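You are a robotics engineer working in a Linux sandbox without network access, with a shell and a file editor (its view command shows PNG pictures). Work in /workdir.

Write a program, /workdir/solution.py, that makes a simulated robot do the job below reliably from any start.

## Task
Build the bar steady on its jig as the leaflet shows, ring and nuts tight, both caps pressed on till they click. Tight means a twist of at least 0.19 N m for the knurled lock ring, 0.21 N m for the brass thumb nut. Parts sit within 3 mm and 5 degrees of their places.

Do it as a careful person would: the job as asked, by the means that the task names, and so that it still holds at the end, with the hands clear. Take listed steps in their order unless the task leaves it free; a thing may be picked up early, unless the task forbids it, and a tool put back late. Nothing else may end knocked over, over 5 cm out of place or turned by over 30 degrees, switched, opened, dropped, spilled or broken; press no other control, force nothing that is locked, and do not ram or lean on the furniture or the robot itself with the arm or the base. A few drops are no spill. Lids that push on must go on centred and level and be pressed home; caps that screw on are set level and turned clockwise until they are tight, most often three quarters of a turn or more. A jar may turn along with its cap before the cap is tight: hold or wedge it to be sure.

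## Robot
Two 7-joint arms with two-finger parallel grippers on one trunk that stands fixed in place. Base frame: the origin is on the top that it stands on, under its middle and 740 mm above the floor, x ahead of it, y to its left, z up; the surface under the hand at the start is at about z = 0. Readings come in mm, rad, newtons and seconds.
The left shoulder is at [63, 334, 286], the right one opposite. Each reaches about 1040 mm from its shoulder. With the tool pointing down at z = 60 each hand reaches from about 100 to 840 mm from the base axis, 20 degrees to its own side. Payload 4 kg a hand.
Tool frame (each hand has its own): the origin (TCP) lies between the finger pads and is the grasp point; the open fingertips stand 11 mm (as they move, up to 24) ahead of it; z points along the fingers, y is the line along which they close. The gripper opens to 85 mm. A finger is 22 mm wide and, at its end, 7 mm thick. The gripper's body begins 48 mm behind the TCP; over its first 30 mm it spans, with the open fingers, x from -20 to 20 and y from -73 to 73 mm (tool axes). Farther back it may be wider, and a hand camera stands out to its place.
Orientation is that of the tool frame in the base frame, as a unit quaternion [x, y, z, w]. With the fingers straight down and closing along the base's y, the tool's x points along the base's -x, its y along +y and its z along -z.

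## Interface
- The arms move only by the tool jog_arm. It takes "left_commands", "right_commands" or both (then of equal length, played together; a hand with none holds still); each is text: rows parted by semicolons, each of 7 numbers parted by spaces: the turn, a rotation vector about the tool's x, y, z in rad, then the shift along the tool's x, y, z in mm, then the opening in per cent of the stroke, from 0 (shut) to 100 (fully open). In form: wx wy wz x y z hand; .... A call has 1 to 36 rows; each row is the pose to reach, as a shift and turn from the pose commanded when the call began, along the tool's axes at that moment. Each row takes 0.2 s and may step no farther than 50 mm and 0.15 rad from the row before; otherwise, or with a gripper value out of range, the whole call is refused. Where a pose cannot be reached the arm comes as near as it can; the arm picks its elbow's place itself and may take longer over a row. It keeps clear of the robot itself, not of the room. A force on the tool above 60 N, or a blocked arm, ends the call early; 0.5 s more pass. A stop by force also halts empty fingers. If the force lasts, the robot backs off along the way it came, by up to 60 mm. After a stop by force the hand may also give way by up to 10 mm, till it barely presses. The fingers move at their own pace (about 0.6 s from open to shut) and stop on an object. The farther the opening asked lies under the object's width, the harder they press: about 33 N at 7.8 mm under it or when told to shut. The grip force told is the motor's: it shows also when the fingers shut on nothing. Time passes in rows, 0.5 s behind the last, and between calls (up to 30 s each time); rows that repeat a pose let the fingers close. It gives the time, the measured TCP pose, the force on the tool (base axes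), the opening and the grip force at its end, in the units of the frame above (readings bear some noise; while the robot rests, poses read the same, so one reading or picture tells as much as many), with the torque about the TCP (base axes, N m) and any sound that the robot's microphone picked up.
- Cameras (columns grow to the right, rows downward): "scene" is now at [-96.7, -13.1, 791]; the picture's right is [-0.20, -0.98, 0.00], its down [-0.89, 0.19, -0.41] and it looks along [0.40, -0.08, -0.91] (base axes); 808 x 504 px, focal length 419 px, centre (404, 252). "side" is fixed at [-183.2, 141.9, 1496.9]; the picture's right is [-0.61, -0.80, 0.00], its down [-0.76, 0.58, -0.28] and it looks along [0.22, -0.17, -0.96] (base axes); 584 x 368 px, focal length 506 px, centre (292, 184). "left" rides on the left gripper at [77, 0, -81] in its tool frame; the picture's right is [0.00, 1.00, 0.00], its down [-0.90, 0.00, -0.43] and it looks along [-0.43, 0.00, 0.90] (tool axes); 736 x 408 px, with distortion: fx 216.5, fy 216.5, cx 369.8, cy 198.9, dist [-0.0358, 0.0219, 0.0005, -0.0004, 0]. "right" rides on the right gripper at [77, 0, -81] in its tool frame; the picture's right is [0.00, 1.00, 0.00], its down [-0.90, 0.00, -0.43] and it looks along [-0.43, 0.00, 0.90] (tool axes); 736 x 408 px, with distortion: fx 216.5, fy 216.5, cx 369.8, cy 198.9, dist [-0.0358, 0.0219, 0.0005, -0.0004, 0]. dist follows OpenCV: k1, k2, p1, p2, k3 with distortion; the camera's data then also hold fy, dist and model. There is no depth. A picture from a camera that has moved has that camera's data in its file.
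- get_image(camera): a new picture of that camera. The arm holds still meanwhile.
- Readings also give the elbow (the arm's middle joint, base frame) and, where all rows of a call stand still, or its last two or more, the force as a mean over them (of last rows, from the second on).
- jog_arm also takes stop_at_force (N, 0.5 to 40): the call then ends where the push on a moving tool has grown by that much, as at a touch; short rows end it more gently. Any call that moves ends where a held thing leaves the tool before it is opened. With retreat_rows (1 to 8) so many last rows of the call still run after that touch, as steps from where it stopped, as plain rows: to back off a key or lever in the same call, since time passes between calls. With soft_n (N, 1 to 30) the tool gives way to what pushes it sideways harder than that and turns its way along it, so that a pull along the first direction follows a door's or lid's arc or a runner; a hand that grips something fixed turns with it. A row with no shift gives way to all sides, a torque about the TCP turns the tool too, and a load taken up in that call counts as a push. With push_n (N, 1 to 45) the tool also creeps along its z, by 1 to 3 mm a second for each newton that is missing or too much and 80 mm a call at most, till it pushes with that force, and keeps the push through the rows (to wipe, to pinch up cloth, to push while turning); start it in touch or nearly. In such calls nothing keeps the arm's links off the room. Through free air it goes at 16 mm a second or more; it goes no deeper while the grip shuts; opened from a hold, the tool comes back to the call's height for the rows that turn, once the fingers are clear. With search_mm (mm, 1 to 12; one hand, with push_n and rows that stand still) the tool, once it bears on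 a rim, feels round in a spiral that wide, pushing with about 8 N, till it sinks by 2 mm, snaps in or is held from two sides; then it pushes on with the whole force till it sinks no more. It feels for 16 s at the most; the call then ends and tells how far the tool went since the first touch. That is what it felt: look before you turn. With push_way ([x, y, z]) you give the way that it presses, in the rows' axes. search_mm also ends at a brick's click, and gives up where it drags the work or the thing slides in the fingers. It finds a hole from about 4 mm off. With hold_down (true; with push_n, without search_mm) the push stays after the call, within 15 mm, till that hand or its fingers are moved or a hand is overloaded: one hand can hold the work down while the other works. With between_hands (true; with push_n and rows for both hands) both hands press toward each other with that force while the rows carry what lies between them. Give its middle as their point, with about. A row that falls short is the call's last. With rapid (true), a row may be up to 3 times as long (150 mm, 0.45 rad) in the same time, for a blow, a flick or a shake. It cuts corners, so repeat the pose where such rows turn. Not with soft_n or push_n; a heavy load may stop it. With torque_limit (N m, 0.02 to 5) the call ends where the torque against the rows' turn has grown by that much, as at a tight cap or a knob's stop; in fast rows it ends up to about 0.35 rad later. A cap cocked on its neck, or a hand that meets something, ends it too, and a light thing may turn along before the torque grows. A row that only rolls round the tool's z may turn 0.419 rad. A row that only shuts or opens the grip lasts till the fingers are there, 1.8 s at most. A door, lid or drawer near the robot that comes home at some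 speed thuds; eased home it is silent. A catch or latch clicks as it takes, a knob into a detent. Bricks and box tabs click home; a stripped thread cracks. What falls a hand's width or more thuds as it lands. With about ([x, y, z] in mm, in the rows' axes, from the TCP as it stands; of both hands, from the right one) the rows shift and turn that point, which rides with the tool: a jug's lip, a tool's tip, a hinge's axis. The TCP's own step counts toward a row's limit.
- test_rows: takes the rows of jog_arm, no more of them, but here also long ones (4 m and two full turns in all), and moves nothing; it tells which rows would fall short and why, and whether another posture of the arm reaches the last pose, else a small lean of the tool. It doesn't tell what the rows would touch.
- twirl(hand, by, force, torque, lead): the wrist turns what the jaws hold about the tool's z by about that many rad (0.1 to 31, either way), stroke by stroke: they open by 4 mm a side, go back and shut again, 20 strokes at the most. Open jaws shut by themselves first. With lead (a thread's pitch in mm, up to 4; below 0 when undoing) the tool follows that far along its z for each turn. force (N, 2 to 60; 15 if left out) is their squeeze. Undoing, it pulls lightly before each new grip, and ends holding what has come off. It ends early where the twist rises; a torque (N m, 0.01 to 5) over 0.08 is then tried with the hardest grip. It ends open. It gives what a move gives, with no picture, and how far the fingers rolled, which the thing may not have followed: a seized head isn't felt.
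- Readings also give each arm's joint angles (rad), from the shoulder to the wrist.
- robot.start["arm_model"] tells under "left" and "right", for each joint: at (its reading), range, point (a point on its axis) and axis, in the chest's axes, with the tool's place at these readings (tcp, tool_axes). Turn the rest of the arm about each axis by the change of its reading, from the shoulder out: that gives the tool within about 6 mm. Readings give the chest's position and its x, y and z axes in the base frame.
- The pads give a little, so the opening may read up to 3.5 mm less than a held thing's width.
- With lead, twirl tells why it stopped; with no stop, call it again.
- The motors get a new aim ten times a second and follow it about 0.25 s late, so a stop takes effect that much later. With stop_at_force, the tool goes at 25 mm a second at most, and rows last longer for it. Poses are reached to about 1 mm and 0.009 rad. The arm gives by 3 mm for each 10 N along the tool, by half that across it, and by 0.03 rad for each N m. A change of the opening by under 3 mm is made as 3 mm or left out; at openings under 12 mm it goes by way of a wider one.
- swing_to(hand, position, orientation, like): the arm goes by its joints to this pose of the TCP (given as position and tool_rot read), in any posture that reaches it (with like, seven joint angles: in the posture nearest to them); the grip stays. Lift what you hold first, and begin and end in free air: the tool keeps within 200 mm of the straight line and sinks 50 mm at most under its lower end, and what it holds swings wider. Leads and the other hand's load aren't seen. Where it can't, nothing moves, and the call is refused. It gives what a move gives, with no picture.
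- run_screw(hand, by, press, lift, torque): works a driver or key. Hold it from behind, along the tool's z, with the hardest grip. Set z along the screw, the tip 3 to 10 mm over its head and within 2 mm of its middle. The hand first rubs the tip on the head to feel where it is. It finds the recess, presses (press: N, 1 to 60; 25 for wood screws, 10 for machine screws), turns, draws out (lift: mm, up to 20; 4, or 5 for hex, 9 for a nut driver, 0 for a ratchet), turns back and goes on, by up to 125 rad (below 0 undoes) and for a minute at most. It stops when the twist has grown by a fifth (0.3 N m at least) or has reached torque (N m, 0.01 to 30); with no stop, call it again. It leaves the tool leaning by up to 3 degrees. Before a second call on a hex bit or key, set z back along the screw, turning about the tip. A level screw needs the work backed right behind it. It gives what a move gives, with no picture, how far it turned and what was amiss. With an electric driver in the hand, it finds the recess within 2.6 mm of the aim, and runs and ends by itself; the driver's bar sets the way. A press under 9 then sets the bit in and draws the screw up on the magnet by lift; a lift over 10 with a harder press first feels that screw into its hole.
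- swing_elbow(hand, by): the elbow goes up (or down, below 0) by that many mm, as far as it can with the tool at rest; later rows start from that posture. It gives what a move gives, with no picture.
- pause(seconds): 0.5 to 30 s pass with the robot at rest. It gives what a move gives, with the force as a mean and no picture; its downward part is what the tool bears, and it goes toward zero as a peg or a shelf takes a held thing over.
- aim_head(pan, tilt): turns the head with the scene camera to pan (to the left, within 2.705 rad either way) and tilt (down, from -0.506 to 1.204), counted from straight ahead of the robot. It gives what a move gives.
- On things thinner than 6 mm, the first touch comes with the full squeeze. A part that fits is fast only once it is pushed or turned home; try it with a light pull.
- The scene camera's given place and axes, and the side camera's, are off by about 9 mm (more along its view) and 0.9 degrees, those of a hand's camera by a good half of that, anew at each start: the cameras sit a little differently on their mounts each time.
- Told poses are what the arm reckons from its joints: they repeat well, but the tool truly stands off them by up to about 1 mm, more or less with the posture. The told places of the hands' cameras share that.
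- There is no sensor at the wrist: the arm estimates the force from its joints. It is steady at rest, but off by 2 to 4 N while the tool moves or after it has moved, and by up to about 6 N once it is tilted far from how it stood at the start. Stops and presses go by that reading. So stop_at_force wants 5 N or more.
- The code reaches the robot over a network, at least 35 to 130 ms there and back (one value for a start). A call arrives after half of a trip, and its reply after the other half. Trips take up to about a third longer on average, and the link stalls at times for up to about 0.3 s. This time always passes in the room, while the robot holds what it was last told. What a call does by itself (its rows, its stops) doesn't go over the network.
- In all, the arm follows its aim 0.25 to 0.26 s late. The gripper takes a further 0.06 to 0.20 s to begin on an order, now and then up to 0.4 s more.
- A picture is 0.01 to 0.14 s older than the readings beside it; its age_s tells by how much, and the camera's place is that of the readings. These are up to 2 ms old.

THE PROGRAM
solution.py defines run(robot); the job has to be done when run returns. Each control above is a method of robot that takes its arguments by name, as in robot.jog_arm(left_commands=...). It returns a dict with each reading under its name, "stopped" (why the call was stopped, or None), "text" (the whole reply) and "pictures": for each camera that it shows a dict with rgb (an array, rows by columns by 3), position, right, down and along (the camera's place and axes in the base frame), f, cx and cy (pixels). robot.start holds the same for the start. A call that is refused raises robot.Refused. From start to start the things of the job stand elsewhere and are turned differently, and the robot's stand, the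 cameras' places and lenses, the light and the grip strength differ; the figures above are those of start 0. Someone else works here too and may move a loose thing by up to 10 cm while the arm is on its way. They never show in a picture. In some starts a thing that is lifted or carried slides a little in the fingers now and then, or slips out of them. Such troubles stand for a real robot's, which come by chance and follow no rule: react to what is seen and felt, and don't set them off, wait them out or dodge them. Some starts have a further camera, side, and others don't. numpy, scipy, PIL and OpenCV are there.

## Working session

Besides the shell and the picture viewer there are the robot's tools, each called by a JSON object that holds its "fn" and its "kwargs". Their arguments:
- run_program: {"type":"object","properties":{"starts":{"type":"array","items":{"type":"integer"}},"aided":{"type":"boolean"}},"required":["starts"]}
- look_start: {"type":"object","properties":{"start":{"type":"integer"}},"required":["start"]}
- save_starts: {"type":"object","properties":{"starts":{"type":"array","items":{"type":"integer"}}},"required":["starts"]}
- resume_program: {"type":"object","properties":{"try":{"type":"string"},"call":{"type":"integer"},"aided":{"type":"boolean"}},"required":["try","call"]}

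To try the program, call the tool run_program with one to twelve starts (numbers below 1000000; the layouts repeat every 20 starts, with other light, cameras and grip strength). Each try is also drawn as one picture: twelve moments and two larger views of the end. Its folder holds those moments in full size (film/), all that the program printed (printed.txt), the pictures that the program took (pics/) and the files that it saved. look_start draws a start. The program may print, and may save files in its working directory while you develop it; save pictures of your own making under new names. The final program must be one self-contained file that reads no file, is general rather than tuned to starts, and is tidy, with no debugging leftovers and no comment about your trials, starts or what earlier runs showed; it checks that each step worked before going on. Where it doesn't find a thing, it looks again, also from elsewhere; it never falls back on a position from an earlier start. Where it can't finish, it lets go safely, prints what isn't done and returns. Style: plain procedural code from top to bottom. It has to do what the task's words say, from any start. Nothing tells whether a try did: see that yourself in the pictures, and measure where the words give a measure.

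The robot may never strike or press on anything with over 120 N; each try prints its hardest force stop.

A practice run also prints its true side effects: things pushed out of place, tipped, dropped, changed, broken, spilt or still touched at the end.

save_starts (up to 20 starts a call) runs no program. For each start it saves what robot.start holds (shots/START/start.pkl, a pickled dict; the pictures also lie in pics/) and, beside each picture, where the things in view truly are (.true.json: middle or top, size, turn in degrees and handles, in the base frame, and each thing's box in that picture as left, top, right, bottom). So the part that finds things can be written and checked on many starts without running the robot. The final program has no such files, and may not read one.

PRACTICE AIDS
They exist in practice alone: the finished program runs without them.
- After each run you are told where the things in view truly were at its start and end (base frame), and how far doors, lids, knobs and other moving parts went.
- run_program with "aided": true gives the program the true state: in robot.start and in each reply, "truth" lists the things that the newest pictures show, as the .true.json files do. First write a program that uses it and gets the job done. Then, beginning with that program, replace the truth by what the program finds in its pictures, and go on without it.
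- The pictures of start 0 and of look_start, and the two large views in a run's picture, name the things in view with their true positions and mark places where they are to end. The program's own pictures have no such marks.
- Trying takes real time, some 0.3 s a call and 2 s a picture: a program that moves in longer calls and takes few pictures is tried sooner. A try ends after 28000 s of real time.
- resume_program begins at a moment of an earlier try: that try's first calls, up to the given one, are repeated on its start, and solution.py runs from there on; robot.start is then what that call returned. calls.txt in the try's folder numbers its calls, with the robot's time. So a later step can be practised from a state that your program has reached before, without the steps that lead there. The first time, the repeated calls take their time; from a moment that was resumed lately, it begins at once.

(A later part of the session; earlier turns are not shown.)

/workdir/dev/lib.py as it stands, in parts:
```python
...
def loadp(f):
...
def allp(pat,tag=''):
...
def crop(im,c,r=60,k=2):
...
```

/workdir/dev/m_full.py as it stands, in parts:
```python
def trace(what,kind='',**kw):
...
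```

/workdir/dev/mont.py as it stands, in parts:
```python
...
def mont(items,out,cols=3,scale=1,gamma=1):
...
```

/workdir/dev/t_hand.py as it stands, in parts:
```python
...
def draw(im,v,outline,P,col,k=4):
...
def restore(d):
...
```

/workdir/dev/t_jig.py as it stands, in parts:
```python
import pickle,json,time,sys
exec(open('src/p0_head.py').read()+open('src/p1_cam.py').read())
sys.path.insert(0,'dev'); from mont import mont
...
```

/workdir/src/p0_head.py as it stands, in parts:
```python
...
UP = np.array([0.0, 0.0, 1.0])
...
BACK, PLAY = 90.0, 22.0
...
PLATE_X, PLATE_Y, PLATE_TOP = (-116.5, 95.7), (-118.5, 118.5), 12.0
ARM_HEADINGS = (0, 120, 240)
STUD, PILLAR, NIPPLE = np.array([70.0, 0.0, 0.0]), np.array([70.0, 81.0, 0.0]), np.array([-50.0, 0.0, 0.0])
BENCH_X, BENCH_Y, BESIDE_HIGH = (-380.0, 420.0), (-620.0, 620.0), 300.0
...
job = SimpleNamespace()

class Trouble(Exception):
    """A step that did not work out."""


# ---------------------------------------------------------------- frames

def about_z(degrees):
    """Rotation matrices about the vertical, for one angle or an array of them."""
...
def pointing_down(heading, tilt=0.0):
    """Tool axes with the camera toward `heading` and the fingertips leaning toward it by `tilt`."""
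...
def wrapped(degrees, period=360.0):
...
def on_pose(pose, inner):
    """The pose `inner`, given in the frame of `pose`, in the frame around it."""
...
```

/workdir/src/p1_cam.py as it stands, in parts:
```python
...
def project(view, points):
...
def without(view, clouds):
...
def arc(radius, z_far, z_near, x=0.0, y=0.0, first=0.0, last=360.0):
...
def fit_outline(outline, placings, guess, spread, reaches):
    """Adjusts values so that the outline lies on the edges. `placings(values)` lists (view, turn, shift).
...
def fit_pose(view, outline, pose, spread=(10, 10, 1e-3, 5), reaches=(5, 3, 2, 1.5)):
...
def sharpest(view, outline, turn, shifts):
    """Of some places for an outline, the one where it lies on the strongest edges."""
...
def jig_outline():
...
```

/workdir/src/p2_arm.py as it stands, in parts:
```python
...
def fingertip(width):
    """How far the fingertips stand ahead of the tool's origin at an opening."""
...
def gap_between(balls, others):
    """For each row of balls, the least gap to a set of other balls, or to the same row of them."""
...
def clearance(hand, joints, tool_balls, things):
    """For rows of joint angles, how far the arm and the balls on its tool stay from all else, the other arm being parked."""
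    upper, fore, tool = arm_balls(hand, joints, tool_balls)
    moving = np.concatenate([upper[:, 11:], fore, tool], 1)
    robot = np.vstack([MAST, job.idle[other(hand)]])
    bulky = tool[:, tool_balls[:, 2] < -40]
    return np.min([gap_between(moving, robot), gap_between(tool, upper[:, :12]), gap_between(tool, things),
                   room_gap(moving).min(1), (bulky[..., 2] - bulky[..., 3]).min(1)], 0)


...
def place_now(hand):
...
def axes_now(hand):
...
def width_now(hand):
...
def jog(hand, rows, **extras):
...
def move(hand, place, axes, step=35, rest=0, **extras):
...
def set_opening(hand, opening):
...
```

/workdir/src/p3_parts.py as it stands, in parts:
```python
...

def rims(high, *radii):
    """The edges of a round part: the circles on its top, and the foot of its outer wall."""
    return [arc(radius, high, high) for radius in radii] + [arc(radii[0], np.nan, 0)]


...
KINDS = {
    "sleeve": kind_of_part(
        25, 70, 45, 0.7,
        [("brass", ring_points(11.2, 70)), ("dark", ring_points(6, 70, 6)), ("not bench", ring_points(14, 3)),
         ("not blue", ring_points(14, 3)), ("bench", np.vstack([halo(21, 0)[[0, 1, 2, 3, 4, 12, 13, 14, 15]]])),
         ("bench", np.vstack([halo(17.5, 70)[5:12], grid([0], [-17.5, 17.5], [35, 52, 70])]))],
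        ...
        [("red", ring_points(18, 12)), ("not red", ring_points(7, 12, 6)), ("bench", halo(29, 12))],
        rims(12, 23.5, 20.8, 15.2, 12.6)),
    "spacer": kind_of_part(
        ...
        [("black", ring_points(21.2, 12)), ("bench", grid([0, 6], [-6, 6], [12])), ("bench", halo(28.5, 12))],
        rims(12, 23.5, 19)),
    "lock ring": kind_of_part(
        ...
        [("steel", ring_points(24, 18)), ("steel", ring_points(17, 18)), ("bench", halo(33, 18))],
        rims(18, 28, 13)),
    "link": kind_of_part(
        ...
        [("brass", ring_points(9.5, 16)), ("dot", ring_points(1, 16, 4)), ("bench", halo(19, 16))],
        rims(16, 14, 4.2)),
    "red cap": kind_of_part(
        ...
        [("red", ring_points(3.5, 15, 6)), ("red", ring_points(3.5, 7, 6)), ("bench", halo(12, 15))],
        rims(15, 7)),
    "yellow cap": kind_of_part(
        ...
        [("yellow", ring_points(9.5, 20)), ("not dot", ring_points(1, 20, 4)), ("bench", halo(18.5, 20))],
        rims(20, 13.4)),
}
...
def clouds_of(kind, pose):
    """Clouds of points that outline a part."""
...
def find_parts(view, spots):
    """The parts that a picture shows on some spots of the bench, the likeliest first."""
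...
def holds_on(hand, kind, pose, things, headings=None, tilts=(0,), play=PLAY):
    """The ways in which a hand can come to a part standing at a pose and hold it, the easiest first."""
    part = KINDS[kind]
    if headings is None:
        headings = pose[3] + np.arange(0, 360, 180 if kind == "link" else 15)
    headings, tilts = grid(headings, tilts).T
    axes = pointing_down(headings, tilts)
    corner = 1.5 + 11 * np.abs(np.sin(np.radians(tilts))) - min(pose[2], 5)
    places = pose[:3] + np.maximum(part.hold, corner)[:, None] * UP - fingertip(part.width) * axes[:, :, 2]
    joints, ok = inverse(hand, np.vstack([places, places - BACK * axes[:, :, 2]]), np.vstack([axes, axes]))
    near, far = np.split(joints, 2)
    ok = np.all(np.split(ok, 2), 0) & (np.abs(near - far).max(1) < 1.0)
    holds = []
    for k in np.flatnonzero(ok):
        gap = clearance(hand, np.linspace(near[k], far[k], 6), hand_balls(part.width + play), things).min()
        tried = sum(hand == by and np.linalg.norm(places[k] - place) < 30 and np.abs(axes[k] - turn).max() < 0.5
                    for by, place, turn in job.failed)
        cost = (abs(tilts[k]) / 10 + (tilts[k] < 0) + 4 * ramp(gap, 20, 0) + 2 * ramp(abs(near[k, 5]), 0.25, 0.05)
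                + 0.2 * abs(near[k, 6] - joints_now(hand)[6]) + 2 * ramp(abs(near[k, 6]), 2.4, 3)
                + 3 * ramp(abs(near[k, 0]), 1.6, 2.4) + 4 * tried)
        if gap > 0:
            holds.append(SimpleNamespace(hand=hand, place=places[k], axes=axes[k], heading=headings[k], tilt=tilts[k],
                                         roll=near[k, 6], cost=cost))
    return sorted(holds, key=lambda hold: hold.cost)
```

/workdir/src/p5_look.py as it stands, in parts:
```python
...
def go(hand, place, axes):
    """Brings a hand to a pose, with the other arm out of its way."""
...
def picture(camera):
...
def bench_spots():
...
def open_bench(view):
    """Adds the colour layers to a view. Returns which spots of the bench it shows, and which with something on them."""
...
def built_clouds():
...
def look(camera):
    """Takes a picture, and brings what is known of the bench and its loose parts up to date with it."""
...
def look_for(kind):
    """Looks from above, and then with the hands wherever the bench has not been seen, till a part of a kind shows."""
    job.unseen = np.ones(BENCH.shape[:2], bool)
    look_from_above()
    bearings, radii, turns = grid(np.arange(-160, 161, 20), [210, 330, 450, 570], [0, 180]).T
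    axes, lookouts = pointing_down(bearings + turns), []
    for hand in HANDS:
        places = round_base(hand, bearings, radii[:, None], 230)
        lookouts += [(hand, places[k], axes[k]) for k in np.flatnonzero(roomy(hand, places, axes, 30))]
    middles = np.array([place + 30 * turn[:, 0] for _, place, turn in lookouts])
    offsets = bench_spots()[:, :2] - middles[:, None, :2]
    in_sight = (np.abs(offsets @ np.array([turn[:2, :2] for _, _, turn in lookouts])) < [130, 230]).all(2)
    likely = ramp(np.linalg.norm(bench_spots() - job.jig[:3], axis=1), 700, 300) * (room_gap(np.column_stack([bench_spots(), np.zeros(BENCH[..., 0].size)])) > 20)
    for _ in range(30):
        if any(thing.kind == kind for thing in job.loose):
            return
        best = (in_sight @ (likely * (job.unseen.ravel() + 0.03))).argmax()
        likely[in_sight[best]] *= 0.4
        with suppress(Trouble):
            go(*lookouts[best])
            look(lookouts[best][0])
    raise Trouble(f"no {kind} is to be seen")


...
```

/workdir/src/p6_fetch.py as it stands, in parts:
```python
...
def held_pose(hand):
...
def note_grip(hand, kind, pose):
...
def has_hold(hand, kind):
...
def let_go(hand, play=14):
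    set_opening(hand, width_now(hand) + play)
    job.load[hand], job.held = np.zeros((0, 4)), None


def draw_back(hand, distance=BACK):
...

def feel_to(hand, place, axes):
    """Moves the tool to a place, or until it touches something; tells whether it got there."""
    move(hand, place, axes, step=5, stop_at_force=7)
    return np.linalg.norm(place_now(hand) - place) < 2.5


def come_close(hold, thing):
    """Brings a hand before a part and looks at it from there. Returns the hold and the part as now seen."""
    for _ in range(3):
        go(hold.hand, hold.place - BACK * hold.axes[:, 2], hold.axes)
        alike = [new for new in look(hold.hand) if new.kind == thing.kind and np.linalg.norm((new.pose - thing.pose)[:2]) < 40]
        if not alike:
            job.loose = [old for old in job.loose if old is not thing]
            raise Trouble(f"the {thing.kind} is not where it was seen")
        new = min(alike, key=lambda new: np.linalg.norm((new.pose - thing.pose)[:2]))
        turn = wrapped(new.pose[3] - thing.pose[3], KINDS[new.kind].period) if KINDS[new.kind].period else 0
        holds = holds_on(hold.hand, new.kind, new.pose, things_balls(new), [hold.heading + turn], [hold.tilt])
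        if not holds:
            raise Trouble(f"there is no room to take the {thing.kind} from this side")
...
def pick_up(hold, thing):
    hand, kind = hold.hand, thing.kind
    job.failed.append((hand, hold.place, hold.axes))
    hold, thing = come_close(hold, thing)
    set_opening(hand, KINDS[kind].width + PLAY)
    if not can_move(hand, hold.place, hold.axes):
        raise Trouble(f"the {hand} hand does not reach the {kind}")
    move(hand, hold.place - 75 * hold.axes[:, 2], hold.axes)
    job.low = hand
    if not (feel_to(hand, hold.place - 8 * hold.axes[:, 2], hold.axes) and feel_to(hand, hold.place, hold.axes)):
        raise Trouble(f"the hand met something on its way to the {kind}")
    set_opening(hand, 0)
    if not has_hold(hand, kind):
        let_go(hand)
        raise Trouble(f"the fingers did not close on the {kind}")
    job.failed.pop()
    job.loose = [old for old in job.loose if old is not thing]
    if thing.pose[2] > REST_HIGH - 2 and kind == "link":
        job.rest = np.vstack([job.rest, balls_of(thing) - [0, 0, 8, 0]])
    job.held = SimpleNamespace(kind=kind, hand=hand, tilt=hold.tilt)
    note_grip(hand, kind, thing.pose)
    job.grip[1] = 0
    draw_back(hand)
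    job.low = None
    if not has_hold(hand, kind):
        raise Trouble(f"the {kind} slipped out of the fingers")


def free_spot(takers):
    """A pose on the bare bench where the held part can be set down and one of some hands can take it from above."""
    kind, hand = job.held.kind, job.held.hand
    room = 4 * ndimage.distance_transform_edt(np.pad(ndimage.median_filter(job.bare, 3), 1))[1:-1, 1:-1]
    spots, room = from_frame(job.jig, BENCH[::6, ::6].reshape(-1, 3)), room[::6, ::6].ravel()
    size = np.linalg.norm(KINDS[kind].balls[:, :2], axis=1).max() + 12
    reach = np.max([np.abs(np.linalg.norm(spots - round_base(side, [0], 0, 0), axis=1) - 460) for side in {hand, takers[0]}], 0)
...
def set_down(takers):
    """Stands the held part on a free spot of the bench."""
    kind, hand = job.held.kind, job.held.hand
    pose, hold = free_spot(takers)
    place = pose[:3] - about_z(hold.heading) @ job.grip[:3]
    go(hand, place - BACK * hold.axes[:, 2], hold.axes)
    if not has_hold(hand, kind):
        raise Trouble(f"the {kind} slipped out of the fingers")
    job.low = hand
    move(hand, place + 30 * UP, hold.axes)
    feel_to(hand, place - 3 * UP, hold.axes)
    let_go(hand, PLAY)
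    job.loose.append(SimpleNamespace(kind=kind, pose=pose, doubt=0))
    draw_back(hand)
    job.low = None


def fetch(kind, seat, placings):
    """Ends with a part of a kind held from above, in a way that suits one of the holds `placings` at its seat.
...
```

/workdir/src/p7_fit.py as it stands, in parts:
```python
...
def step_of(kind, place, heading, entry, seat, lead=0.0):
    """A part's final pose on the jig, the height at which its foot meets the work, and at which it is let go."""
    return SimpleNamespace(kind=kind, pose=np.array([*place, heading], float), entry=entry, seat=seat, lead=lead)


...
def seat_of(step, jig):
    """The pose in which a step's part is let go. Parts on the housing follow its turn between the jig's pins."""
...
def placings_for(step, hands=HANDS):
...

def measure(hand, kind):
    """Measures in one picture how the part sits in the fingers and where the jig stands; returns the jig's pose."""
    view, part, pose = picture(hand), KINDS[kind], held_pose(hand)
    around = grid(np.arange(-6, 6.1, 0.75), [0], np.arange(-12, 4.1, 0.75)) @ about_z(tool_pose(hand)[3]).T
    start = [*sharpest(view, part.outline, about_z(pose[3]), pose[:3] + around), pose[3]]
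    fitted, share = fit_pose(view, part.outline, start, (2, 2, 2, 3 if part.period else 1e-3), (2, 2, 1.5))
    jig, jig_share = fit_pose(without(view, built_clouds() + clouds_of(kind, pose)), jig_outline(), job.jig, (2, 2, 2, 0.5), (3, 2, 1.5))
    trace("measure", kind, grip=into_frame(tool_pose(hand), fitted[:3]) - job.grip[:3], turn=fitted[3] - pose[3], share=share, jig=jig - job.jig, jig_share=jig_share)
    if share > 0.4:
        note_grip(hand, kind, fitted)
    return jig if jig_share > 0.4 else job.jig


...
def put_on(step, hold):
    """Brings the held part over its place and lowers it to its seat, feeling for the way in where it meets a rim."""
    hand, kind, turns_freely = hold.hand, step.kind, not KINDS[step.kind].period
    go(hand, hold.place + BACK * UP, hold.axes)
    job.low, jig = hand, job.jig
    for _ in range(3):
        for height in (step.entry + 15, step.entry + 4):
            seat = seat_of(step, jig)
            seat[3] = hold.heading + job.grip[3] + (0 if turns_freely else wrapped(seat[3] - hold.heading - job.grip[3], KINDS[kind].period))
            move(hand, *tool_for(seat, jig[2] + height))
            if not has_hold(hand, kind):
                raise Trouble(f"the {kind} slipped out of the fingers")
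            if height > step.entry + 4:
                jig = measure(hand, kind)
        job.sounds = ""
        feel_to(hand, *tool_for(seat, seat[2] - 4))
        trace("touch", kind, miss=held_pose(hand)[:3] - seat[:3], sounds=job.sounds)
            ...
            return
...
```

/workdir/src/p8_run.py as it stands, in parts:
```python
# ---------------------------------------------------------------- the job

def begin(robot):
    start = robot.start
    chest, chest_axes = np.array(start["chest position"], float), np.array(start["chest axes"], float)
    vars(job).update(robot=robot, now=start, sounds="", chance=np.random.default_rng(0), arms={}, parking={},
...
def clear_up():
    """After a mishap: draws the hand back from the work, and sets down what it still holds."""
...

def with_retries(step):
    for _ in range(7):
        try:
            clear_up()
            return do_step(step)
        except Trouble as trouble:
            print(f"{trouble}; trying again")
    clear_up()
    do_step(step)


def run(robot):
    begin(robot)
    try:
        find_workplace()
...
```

```bash
cd /workdir && cat > tmp/v.py <<'E'
exec(open('dev/lib.py').read())
ims=[]
for r,k,c in (('019_start2',69,(370,175)),('019_start2',70,(370,270)),('019_start2',51,(370,175)),('019_start2',52,(370,270)),('019_start0',34,(370,200)),('019_start1',38,(370,200)),('019_start1',72,(370,200)),('019_start1',74,(370,180))):
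    d=loadp('runs/%s/p%03d.pkl'%(r,k)); print(d['tag']); ims.append(crop(d['pic']['rgb'],c,45,5))
mont(ims,'tmp/a.png',cols=4)
E
python3 tmp/v.py
```

```text
come_close  nut
measure right nut
come_close  nut
measure right nut
check spacer left
check spacer right
check red cap right
come_close  yellow cap
```

View /workdir/tmp/a.png

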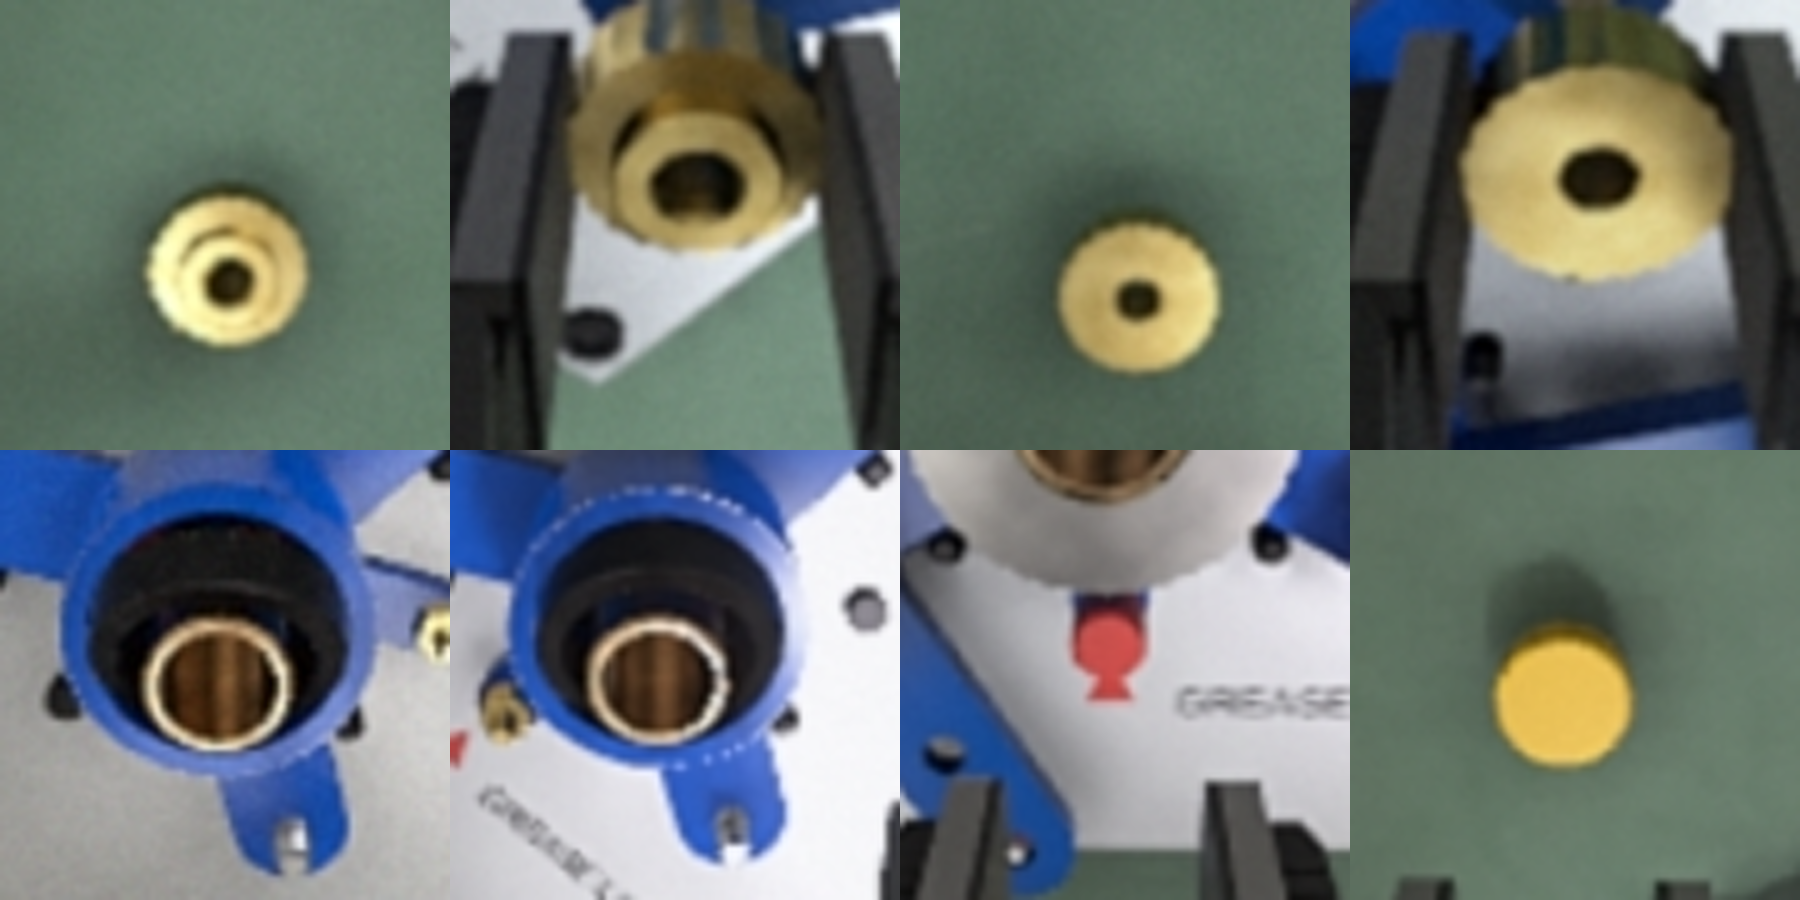

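```bash
cd /workdir
python3 - <<'E'
s=open('src/p0_head.py').read()
s=s.replace('''class Trouble(Exception):
    """A step that did not work out."""
''','''class Trouble(Exception):
    """Something that did not work out, and how much of the patience with a step it uses up."""

    def __init__(self, message, weight=1):
        super().__init__(message)
        self.weight = weight
''')
open('src/p0_head.py','w').write(s)

s=open('src/p3_parts.py').read()
s=s.replace('''def rims(high, *radii):
    """The edges of a round part: the circles on its top, and the foot of its outer wall."""
    return [arc(radius, high, high) for radius in radii] + [arc(radii[0], np.nan, 0)]
''','''def rims(foot, high, *radii):
    """The edges of a round part: the circles on its top, and the foot of its outer wall."""
    return [arc(radius, high, high) for radius in radii] + [arc(radii[0], np.nan, foot)]
''')
s=s.replace('rims(12, 23.5, 20.8','rims(0, 12, 23.5, 20.8').replace('rims(12, 23.5, 19))','[arc(23.5, 12, 0), arc(19, 0, 12)])').replace('rims(18, 28, 13)','rims(6, 18, 28, 13)').replace('rims(16, 14, 4.2)','rims(5, 16, 14, 4.2)').replace('rims(15, 7)','rims(0, 15, 7)').replace('rims(20, 13.4)','rims(8, 20, 13.4)')
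s=s.replace('+ 4 * tried)','+ 8 * tried)')
open('src/p3_parts.py','w').write(s)

s=open('src/p2_arm.py').read()
s=s.replace('np.min([gap_between(moving, robot), ','np.min([gap_between(moving, robot) - 6, ')
open('src/p2_arm.py','w').write(s)
E
cat > tmp/v.py <<'E'
exec(open('dev/t_hand.py').read().split('if __name__')[0])
ims=[]
for r in ('019_start1','019_start2','019_start3'):
  for kind in ('lock ring','nut','yellow cap','spacer','red cap'):
    for d in allp('runs/%s/p*.pkl'%r,'measure')[::-1]:
        if not d['tag'].endswith(kind): continue
        v=restore(d); h=d['cam']; pose=held_pose(h)
        im=cv2.resize(d['pic']['rgb'],None,fx=4,fy=4,interpolation=cv2.INTER_CUBIC)
        draw(im,v,KINDS[kind].outline,pose,(255,255,0),4)
        ims.append(crop(im,4*project(v,pose[:3]+KINDS[kind].high*UP*.5),200,1)); break
mont(ims[:10],'tmp/a.png',cols=5)
E
python3 tmp/v.py; python3 dev/t_det.py runs/018_start* runs/017_start{0,5} | grep -E "^(spacer|lock|nut|yellow|time)"
```

```text
Traceback (most recent call last):
  File "/workdir/dev/t_det.py", line 14, in <module>
    t=time.time(); F=find_parts(v,open_bench(v)); T.append(time.time()-t)
                     ~~~~~~~~~~^^^^^^^^^^^^^^^^^
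  File "<string>", line 726, in find_parts
ValueError: operands could not be broadcast together with shapes (3,) (2,200,310) 
```

View /workdir/tmp/a.png

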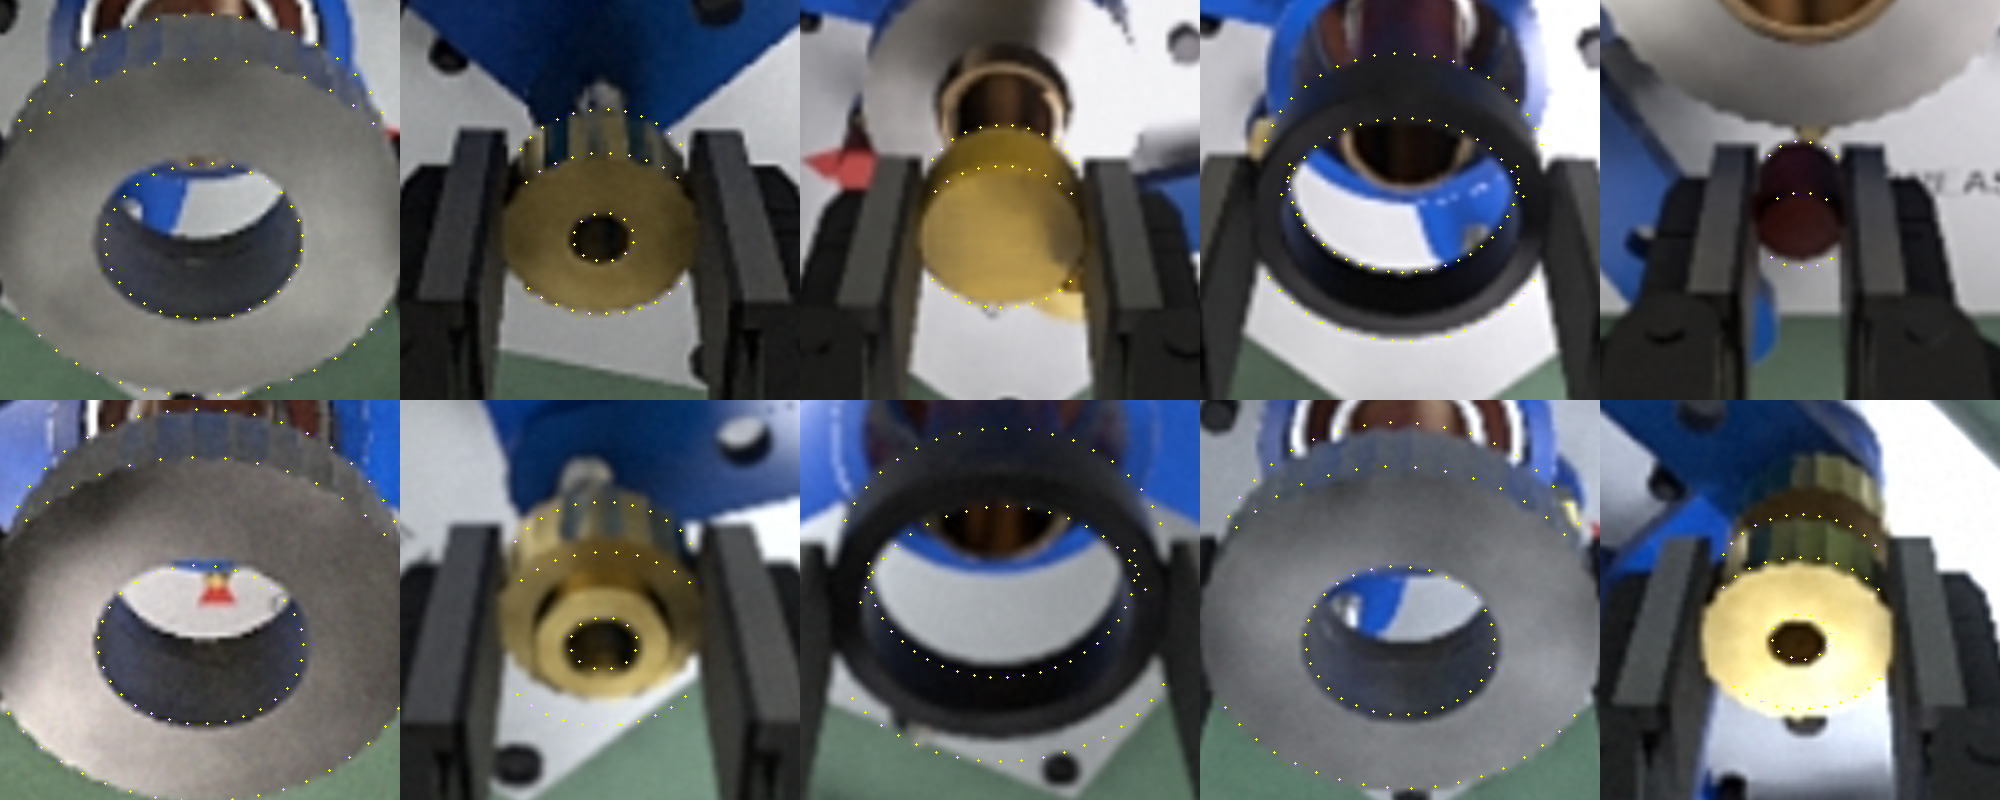

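```bash
cd /workdir && python3 - <<'E'
s=open('dev/t_det.py').read()
s=s.replace("F=find_parts(v,open_bench(v))","job.built=d.get('state',{}).get('built') or []; sh,tk=open_bench(v); F=find_parts(v,bench_spots()[(sh & ndimage.maximum_filter(tk, 11)).ravel()])")
open('dev/t_det.py','w').write(s)

s=open('src/p6_fetch.py').read()
s=s.replace('''def feel_to(hand, place, axes):
    """Moves the tool to a place, or until it touches something; tells whether it got there."""
    move(hand, place, axes, step=5, stop_at_force=7)
    return np.linalg.norm(place_now(hand) - place) < 2.5
''','''def feel_to(hand, place, axes):
    """Moves the tool to a place, or until it bears on something; returns how far it stays from the place."""
    left = np.linalg.norm(place - place_now(hand))
    while True:
        stopped = move(hand, place, axes, step=5, stop_at_force=7)["stopped"]
        before, left = left, np.linalg.norm(place - place_now(hand))
        if not stopped or left < 1.5 or before - left < 1.5:
            return left


def shift_in_fingers(view, hand, way, low, high):
    """How far the held part sits along a way from where it is thought to, and how well the edges bear that out."""
    outline, pose = KINDS[job.held.kind].outline, held_pose(hand)
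    turn, across = about_z(pose[3]), axes_now(hand)[:, 1]
    start = sharpest(view, outline, turn, pose[:3] + np.arange(low, high, 0.5)[:, None] * way)
    (along, _), share = fit_outline(outline, lambda trial: [(view, turn, start + trial @ [way, across])], (0, 0), (2, 1), (2, 1.5))
    return (start - pose[:3]) @ way + along, share
''')
s=s.replace('''    if not (feel_to(hand, hold.place - 8 * hold.axes[:, 2], hold.axes) and feel_to(hand, hold.place, hold.axes)):
        raise''','''    if any(feel_to(hand, hold.place - short * hold.axes[:, 2], hold.axes) > 3 for short in (8, 0)):
        raise''')
s=s.replace('''    if not has_hold(hand, kind):
        let_go(hand)
        raise Trouble(f"the fingers did not close on the {kind}")
    job.failed.pop()
    job.loose = [old for old in job.loose if old is not thing]
''','''    job.held = SimpleNamespace(kind=kind, hand=hand, tilt=hold.tilt)
    note_grip(hand, kind, thing.pose)
    job.grip[1] = 0
    shift, share = shift_in_fingers(picture(hand), hand, about_z(hold.heading)[:, 0], -6, 6)
    trace("grip", kind, shift=shift, share=share, tilt=hold.tilt)
    if not has_hold(hand, kind) or (abs(shift) > 4 and not hold.tilt):
        let_go(hand, PLAY)
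        draw_back(hand)
        job.low = None
        look(hand)
        raise Trouble(f"the fingers did not close on the middle of the {kind}")
    job.grip[0] += shift * (not hold.tilt)
    job.failed.pop()
    job.loose = [old for old in job.loose if old is not thing]
''')
s=s.replace('''    job.held = SimpleNamespace(kind=kind, hand=hand, tilt=hold.tilt)
    note_grip(hand, kind, thing.pose)
    job.grip[1] = 0
    draw_back(hand)
''','''    draw_back(hand)
''')
s=s.replace('''    set_opening(hand, width_now(hand) + play)
''','''    set_opening(hand, max(width_now(hand), 25) + play if job.held and not has_hold(hand, job.held.kind) else width_now(hand) + play)
''') if False else s
s=s.replace("feel_to(hand, place - 3 * UP, hold.axes)","feel_to(hand, place - 4 * UP, hold.axes)")
open('src/p6_fetch.py','w').write(s)

s=open('src/p7_fit.py').read()
old=s[s.index('def measure('):]
new='''def jig_in(view, kind, pose):
    """The jig's pose as a hand's picture shows it round what is built and round one more part."""
    clear = without(view, built_clouds() + clouds_of(kind, pose))
    jig, share = fit_pose(clear, jig_outline(), job.jig, (2, 2, 2, 0.5), (3, 2, 1.5))
    return jig if share > 0.4 else job.jig


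def measure(hand):
    """Measures in one picture how far the held part has slid in the fingers; returns the jig's pose in that picture."""
    view = picture(hand)
    slide, share = shift_in_fingers(view, hand, UP, -14, 3)
    if share > 0.35 and abs(slide) > 1.2:
        job.grip[2] += slide
    jig = jig_in(view, job.held.kind, held_pose(hand))
    trace("measure", job.held.kind, slide=slide, share=share, jig=jig - job.jig)
    return jig


def tool_for(hold, seat, height):
    """The tool's place and axes, much as in a hold, that bring the held part over its seat with its foot at a height."""
    period = KINDS[job.held.kind].period
    heading = hold.heading + (wrapped(seat[3] - hold.heading - job.grip[3], period) if period else 0)
    return np.array([*seat[:2], height]) - about_z(heading) @ job.grip[:3], pointing_down(heading)


def push(hand, force, **extras):
    return jog(hand, [[0] * 6] * 3, push_n=force, **extras)


def put_on(step, hold):
    """Brings the held part over its place and lowers it to its seat, feeling for the way in where it meets a rim."""
    hand, kind = hold.hand, step.kind

    def is_home():
        trace("touch", kind, miss=held_pose(hand)[:3] - seat[:3], sounds=job.sounds)
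        if not has_hold(hand, kind):
            raise Trouble(f"the {kind} slipped out of the fingers")
        return "snap" in job.sounds if step.clicks else held_pose(hand)[2] < seat[2] + 2.5

    go(hand, hold.place + BACK * UP, hold.axes)
    job.low, seat = hand, seat_of(step, job.jig)
    for _ in range(2):
        move(hand, *tool_for(hold, seat, step.entry + 17), step=25)
        if not has_hold(hand, kind):
            raise Trouble(f"the {kind} slipped out of the fingers")
        seat, job.sounds = seat_of(step, measure(hand)), ""
        move(hand, *tool_for(hold, seat, step.entry + 5))
        if feel_to(hand, *tool_for(hold, seat, seat[2] - 5)) < 1.5 and step.lead:
            raise Trouble(f"the {kind} does not meet its thread")
        if is_home():
            return
        for extras in ({}, {"search_mm": 4}):
            push(hand, 16 if step.clicks else 11, **extras)
            if is_home():
                return
        move(hand, place_now(hand) + (step.entry + 8 - held_pose(hand)[2]) * UP, axes_now(hand), step=10)
    raise Trouble(f"the {kind} does not go on", 2)


def roll(hand, angle, sink=0.0):
    """Turns the tool clockwise about its axis while it sinks; returns the twist that it reads at the end."""
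    shares = np.linspace(0, 1, int(abs(angle) / 0.41) + 2)[1:]
    return jog(hand, [[0, 0, share * angle, 0, 0, share * sink] for share in shares])[hand + "_moment"][2]


def screw_on(step, hold):
    """Runs the held part down its thread stroke by stroke, till the fingers slip on it with their hardest grip."""
    hand, stroke, middle = hold.hand, np.radians(hold.stroke), place_now(hold.hand) + about_z(hold.heading) @ job.grip[:3] * [1, 1, 0]
    travel, pitch, parts = step.seat - step.pose[2], step.lead / (2 * np.pi), int(np.ceil(stroke / 0.75))
    rolled, twists, running = 0.0, [], []
    while rolled * pitch < travel + 3.5 * step.lead:
        if rolled:
            roll(hand, -stroke)
            move(hand, middle - min(rolled * pitch, travel) * UP, hold.axes)
            set_opening(hand, 0)
            if not has_hold(hand, step.kind):
                let_go(hand, PLAY)
                raise Trouble(f"the {step.kind} is gone from its thread")
        twists += [roll(hand, stroke / parts, stroke / parts * pitch * (rolled * pitch < travel)) for _ in range(parts)]
        rolled += stroke
        let_go(hand, 11)
        if rolled * pitch < travel - 0.7 * step.lead:
            running = list(twists)
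        elif rolled * pitch > travel + 0.9 * step.lead:
            trace("twist", step.kind, turns=rolled / 2 / np.pi, twist=np.mean(twists[-12:]) - np.mean(running), free=np.mean(running))
            if np.mean(twists[-12:]) - np.mean(running) > 0.12:
                return
    raise Trouble(f"the {step.kind} does not get tight", 3)


def tamp(step, hand):
    """Makes sure with the fingertips that a part let go in the housing's bore has gone down below its rim."""
    draw_back(hand, 24)
    set_opening(hand, 36)
    place = np.array([*place_now(hand)[:2], HOUSING_TOP + fingertip(36)])
    feel_to(hand, place - 3 * UP, axes_now(hand))
    trace("tamp", step.kind, miss=place_now(hand)[2] - place[2])
    if place_now(hand)[2] > place[2] + 2.5:
        push(hand, 15)
        trace("tamp", step.kind, miss=place_now(hand)[2] - place[2])
    if place_now(hand)[2] > place[2] + 2.5:
        raise Trouble(f"the {step.kind} sticks in the housing's mouth", 10)


def check(step, hand):
    """Looks at a part that has been put on, and notes it as built."""
    view, part = picture(hand), KINDS[step.kind]
    jig = jig_in(view, step.kind, on_pose(job.jig, step.pose))
    wanted = on_pose(jig, on_pose(np.array([0, 0, 0, job.housing_turn]), step.pose))
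    pose, share = fit_pose(view, part.outline, wanted, (2, 2, 2, 2 if part.period else 1e-3), (2, 2, 1.5))
    trace("check", step.kind, miss=pose - wanted, share=share)
    if step.kind == "housing":
        job.housing_turn = np.clip(pose[3] - jig[3], -1.5, 1.5)
    job.built.append(SimpleNamespace(kind=step.kind, pose=on_pose(job.jig, step.pose)))


def do_step(step):
    placings, seat = placings_for(step), seat_of(step, job.jig)
    fetch(step.kind, seat, placings)
    hand, period = job.held.hand, KINDS[step.kind].period
    hold = min((hold for hold in placings_for(step, [hand])
                if not period or abs(wrapped(hold.heading + job.grip[3] - seat[3], period)) < 10), key=lambda hold: hold.cost, default=None)
    if hold is None:
        raise Trouble(f"the {step.kind} is not held as its place needs")
    put_on(step, hold)
    if step.lead:
        screw_on(step, hold)
    else:
        let_go(hand, 11)
    if step.kind in ("bearing", "spacer"):
        tamp(step, hand)
    draw_back(hand, 70)
    job.low = None
    check(step, hand)


'''
s=s.replace(old,new)
s=s.replace("entry=entry, seat=seat, lead=lead)","entry=entry, seat=seat, lead=lead,\n                           clicks=kind.endswith(\"cap\"))")
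open('src/p7_fit.py','w').write(s)

s=open('src/p0_head.py').read()
s=s.replace("ARM_HEADINGS = (0, 120, 240)\n","ARM_HEADINGS, HOUSING_TOP = (0, 120, 240), 62.0\n")
open('src/p0_head.py','w').write(s)

s=open('src/p5_look.py').read()
s=s.replace('for _ in range(30):','for _ in range(18):').replace('raise Trouble(f"no {kind} is to be seen")','raise Trouble(f"no {kind} is to be seen", 5)')
s=s.replace('''        if any(thing.kind == kind for thing in job.loose):
            return
        best =''','''        if any(thing.kind == kind for thing in job.loose):
            return
        best =''')
open('src/p5_look.py','w').write(s)

s=open('src/p8_run.py').read()
old=s[s.index('def with_retries'):s.index('def run(')]
s=s.replace(old,'''def with_retries(step):
    patience = PATIENCE
    while True:
        try:
            clear_up()
            return do_step(step)
        except Trouble as trouble:
            patience -= trouble.weight
            if patience <= 0:
                raise
            print(f"{trouble}; trying again")


''')
s=s.replace("# ---------------------------------------------------------------- the job\n","# ---------------------------------------------------------------- the job\n\nPATIENCE = 5\n\n")
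open('src/p8_run.py','w').write(s)
E
python3 dev/t_det.py runs/018_start* runs/017_start{0,5} | grep -E "^(spacer|lock|nut|yellow|time)"
```

```text
spacer     near  TP n 10 doubt [0.06 0.18 0.21] dz 0 err [0.96 8.05] ang 0.0 | 
spacer     far   TP n 35 doubt [0.07 0.26 0.42] dz 0 err [1.1  3.84] ang 0.0 | 
spacer     scene TP n 16 doubt [0.26 0.42 0.5 ] dz 0 err [ 9.57 34.23] ang 0.0 | 
lock ring  near  TP n 10 doubt [0.02 0.48 0.5 ] dz 0 err [0.51 1.18] ang 0.0 | 
lock ring  far   TP n 41 doubt [0.01 0.08 0.45] dz 0 err [1.18 3.06] ang 0.0 | 
lock ring  scene TP n  9 doubt [0.15 0.24 0.26] dz 0 err [ 8.23 18.96] ang 0.0 | 
nut        near  TP n 29 doubt [0.02 0.08 0.21] dz 0 err [0.56 1.67] ang 0.0 | 
nut        far   TP n130 doubt [0.   0.07 0.38] dz 0 err [1.08 3.3 ] ang 0.0 | 
nut        scene TP n 29 doubt [0.   0.1  0.19] dz 0 err [ 9.84 31.07] ang 0.0 | 
yellow cap near  TP n 10 doubt [0.07 0.22 0.28] dz 0 err [0.92 1.07] ang 0.0 | 
yellow cap far   TP n 40 doubt [0.03 0.27 0.53] dz 0 err [ 1.71 11.9 ] ang 0.0 | FP n1 [0.45]
yellow cap scene TP n  9 doubt [0.34 0.43 0.44] dz 0 err [16.87 33.47] ang 0.0 | 
time 0.16158013070215943 0.49152517318725586
```

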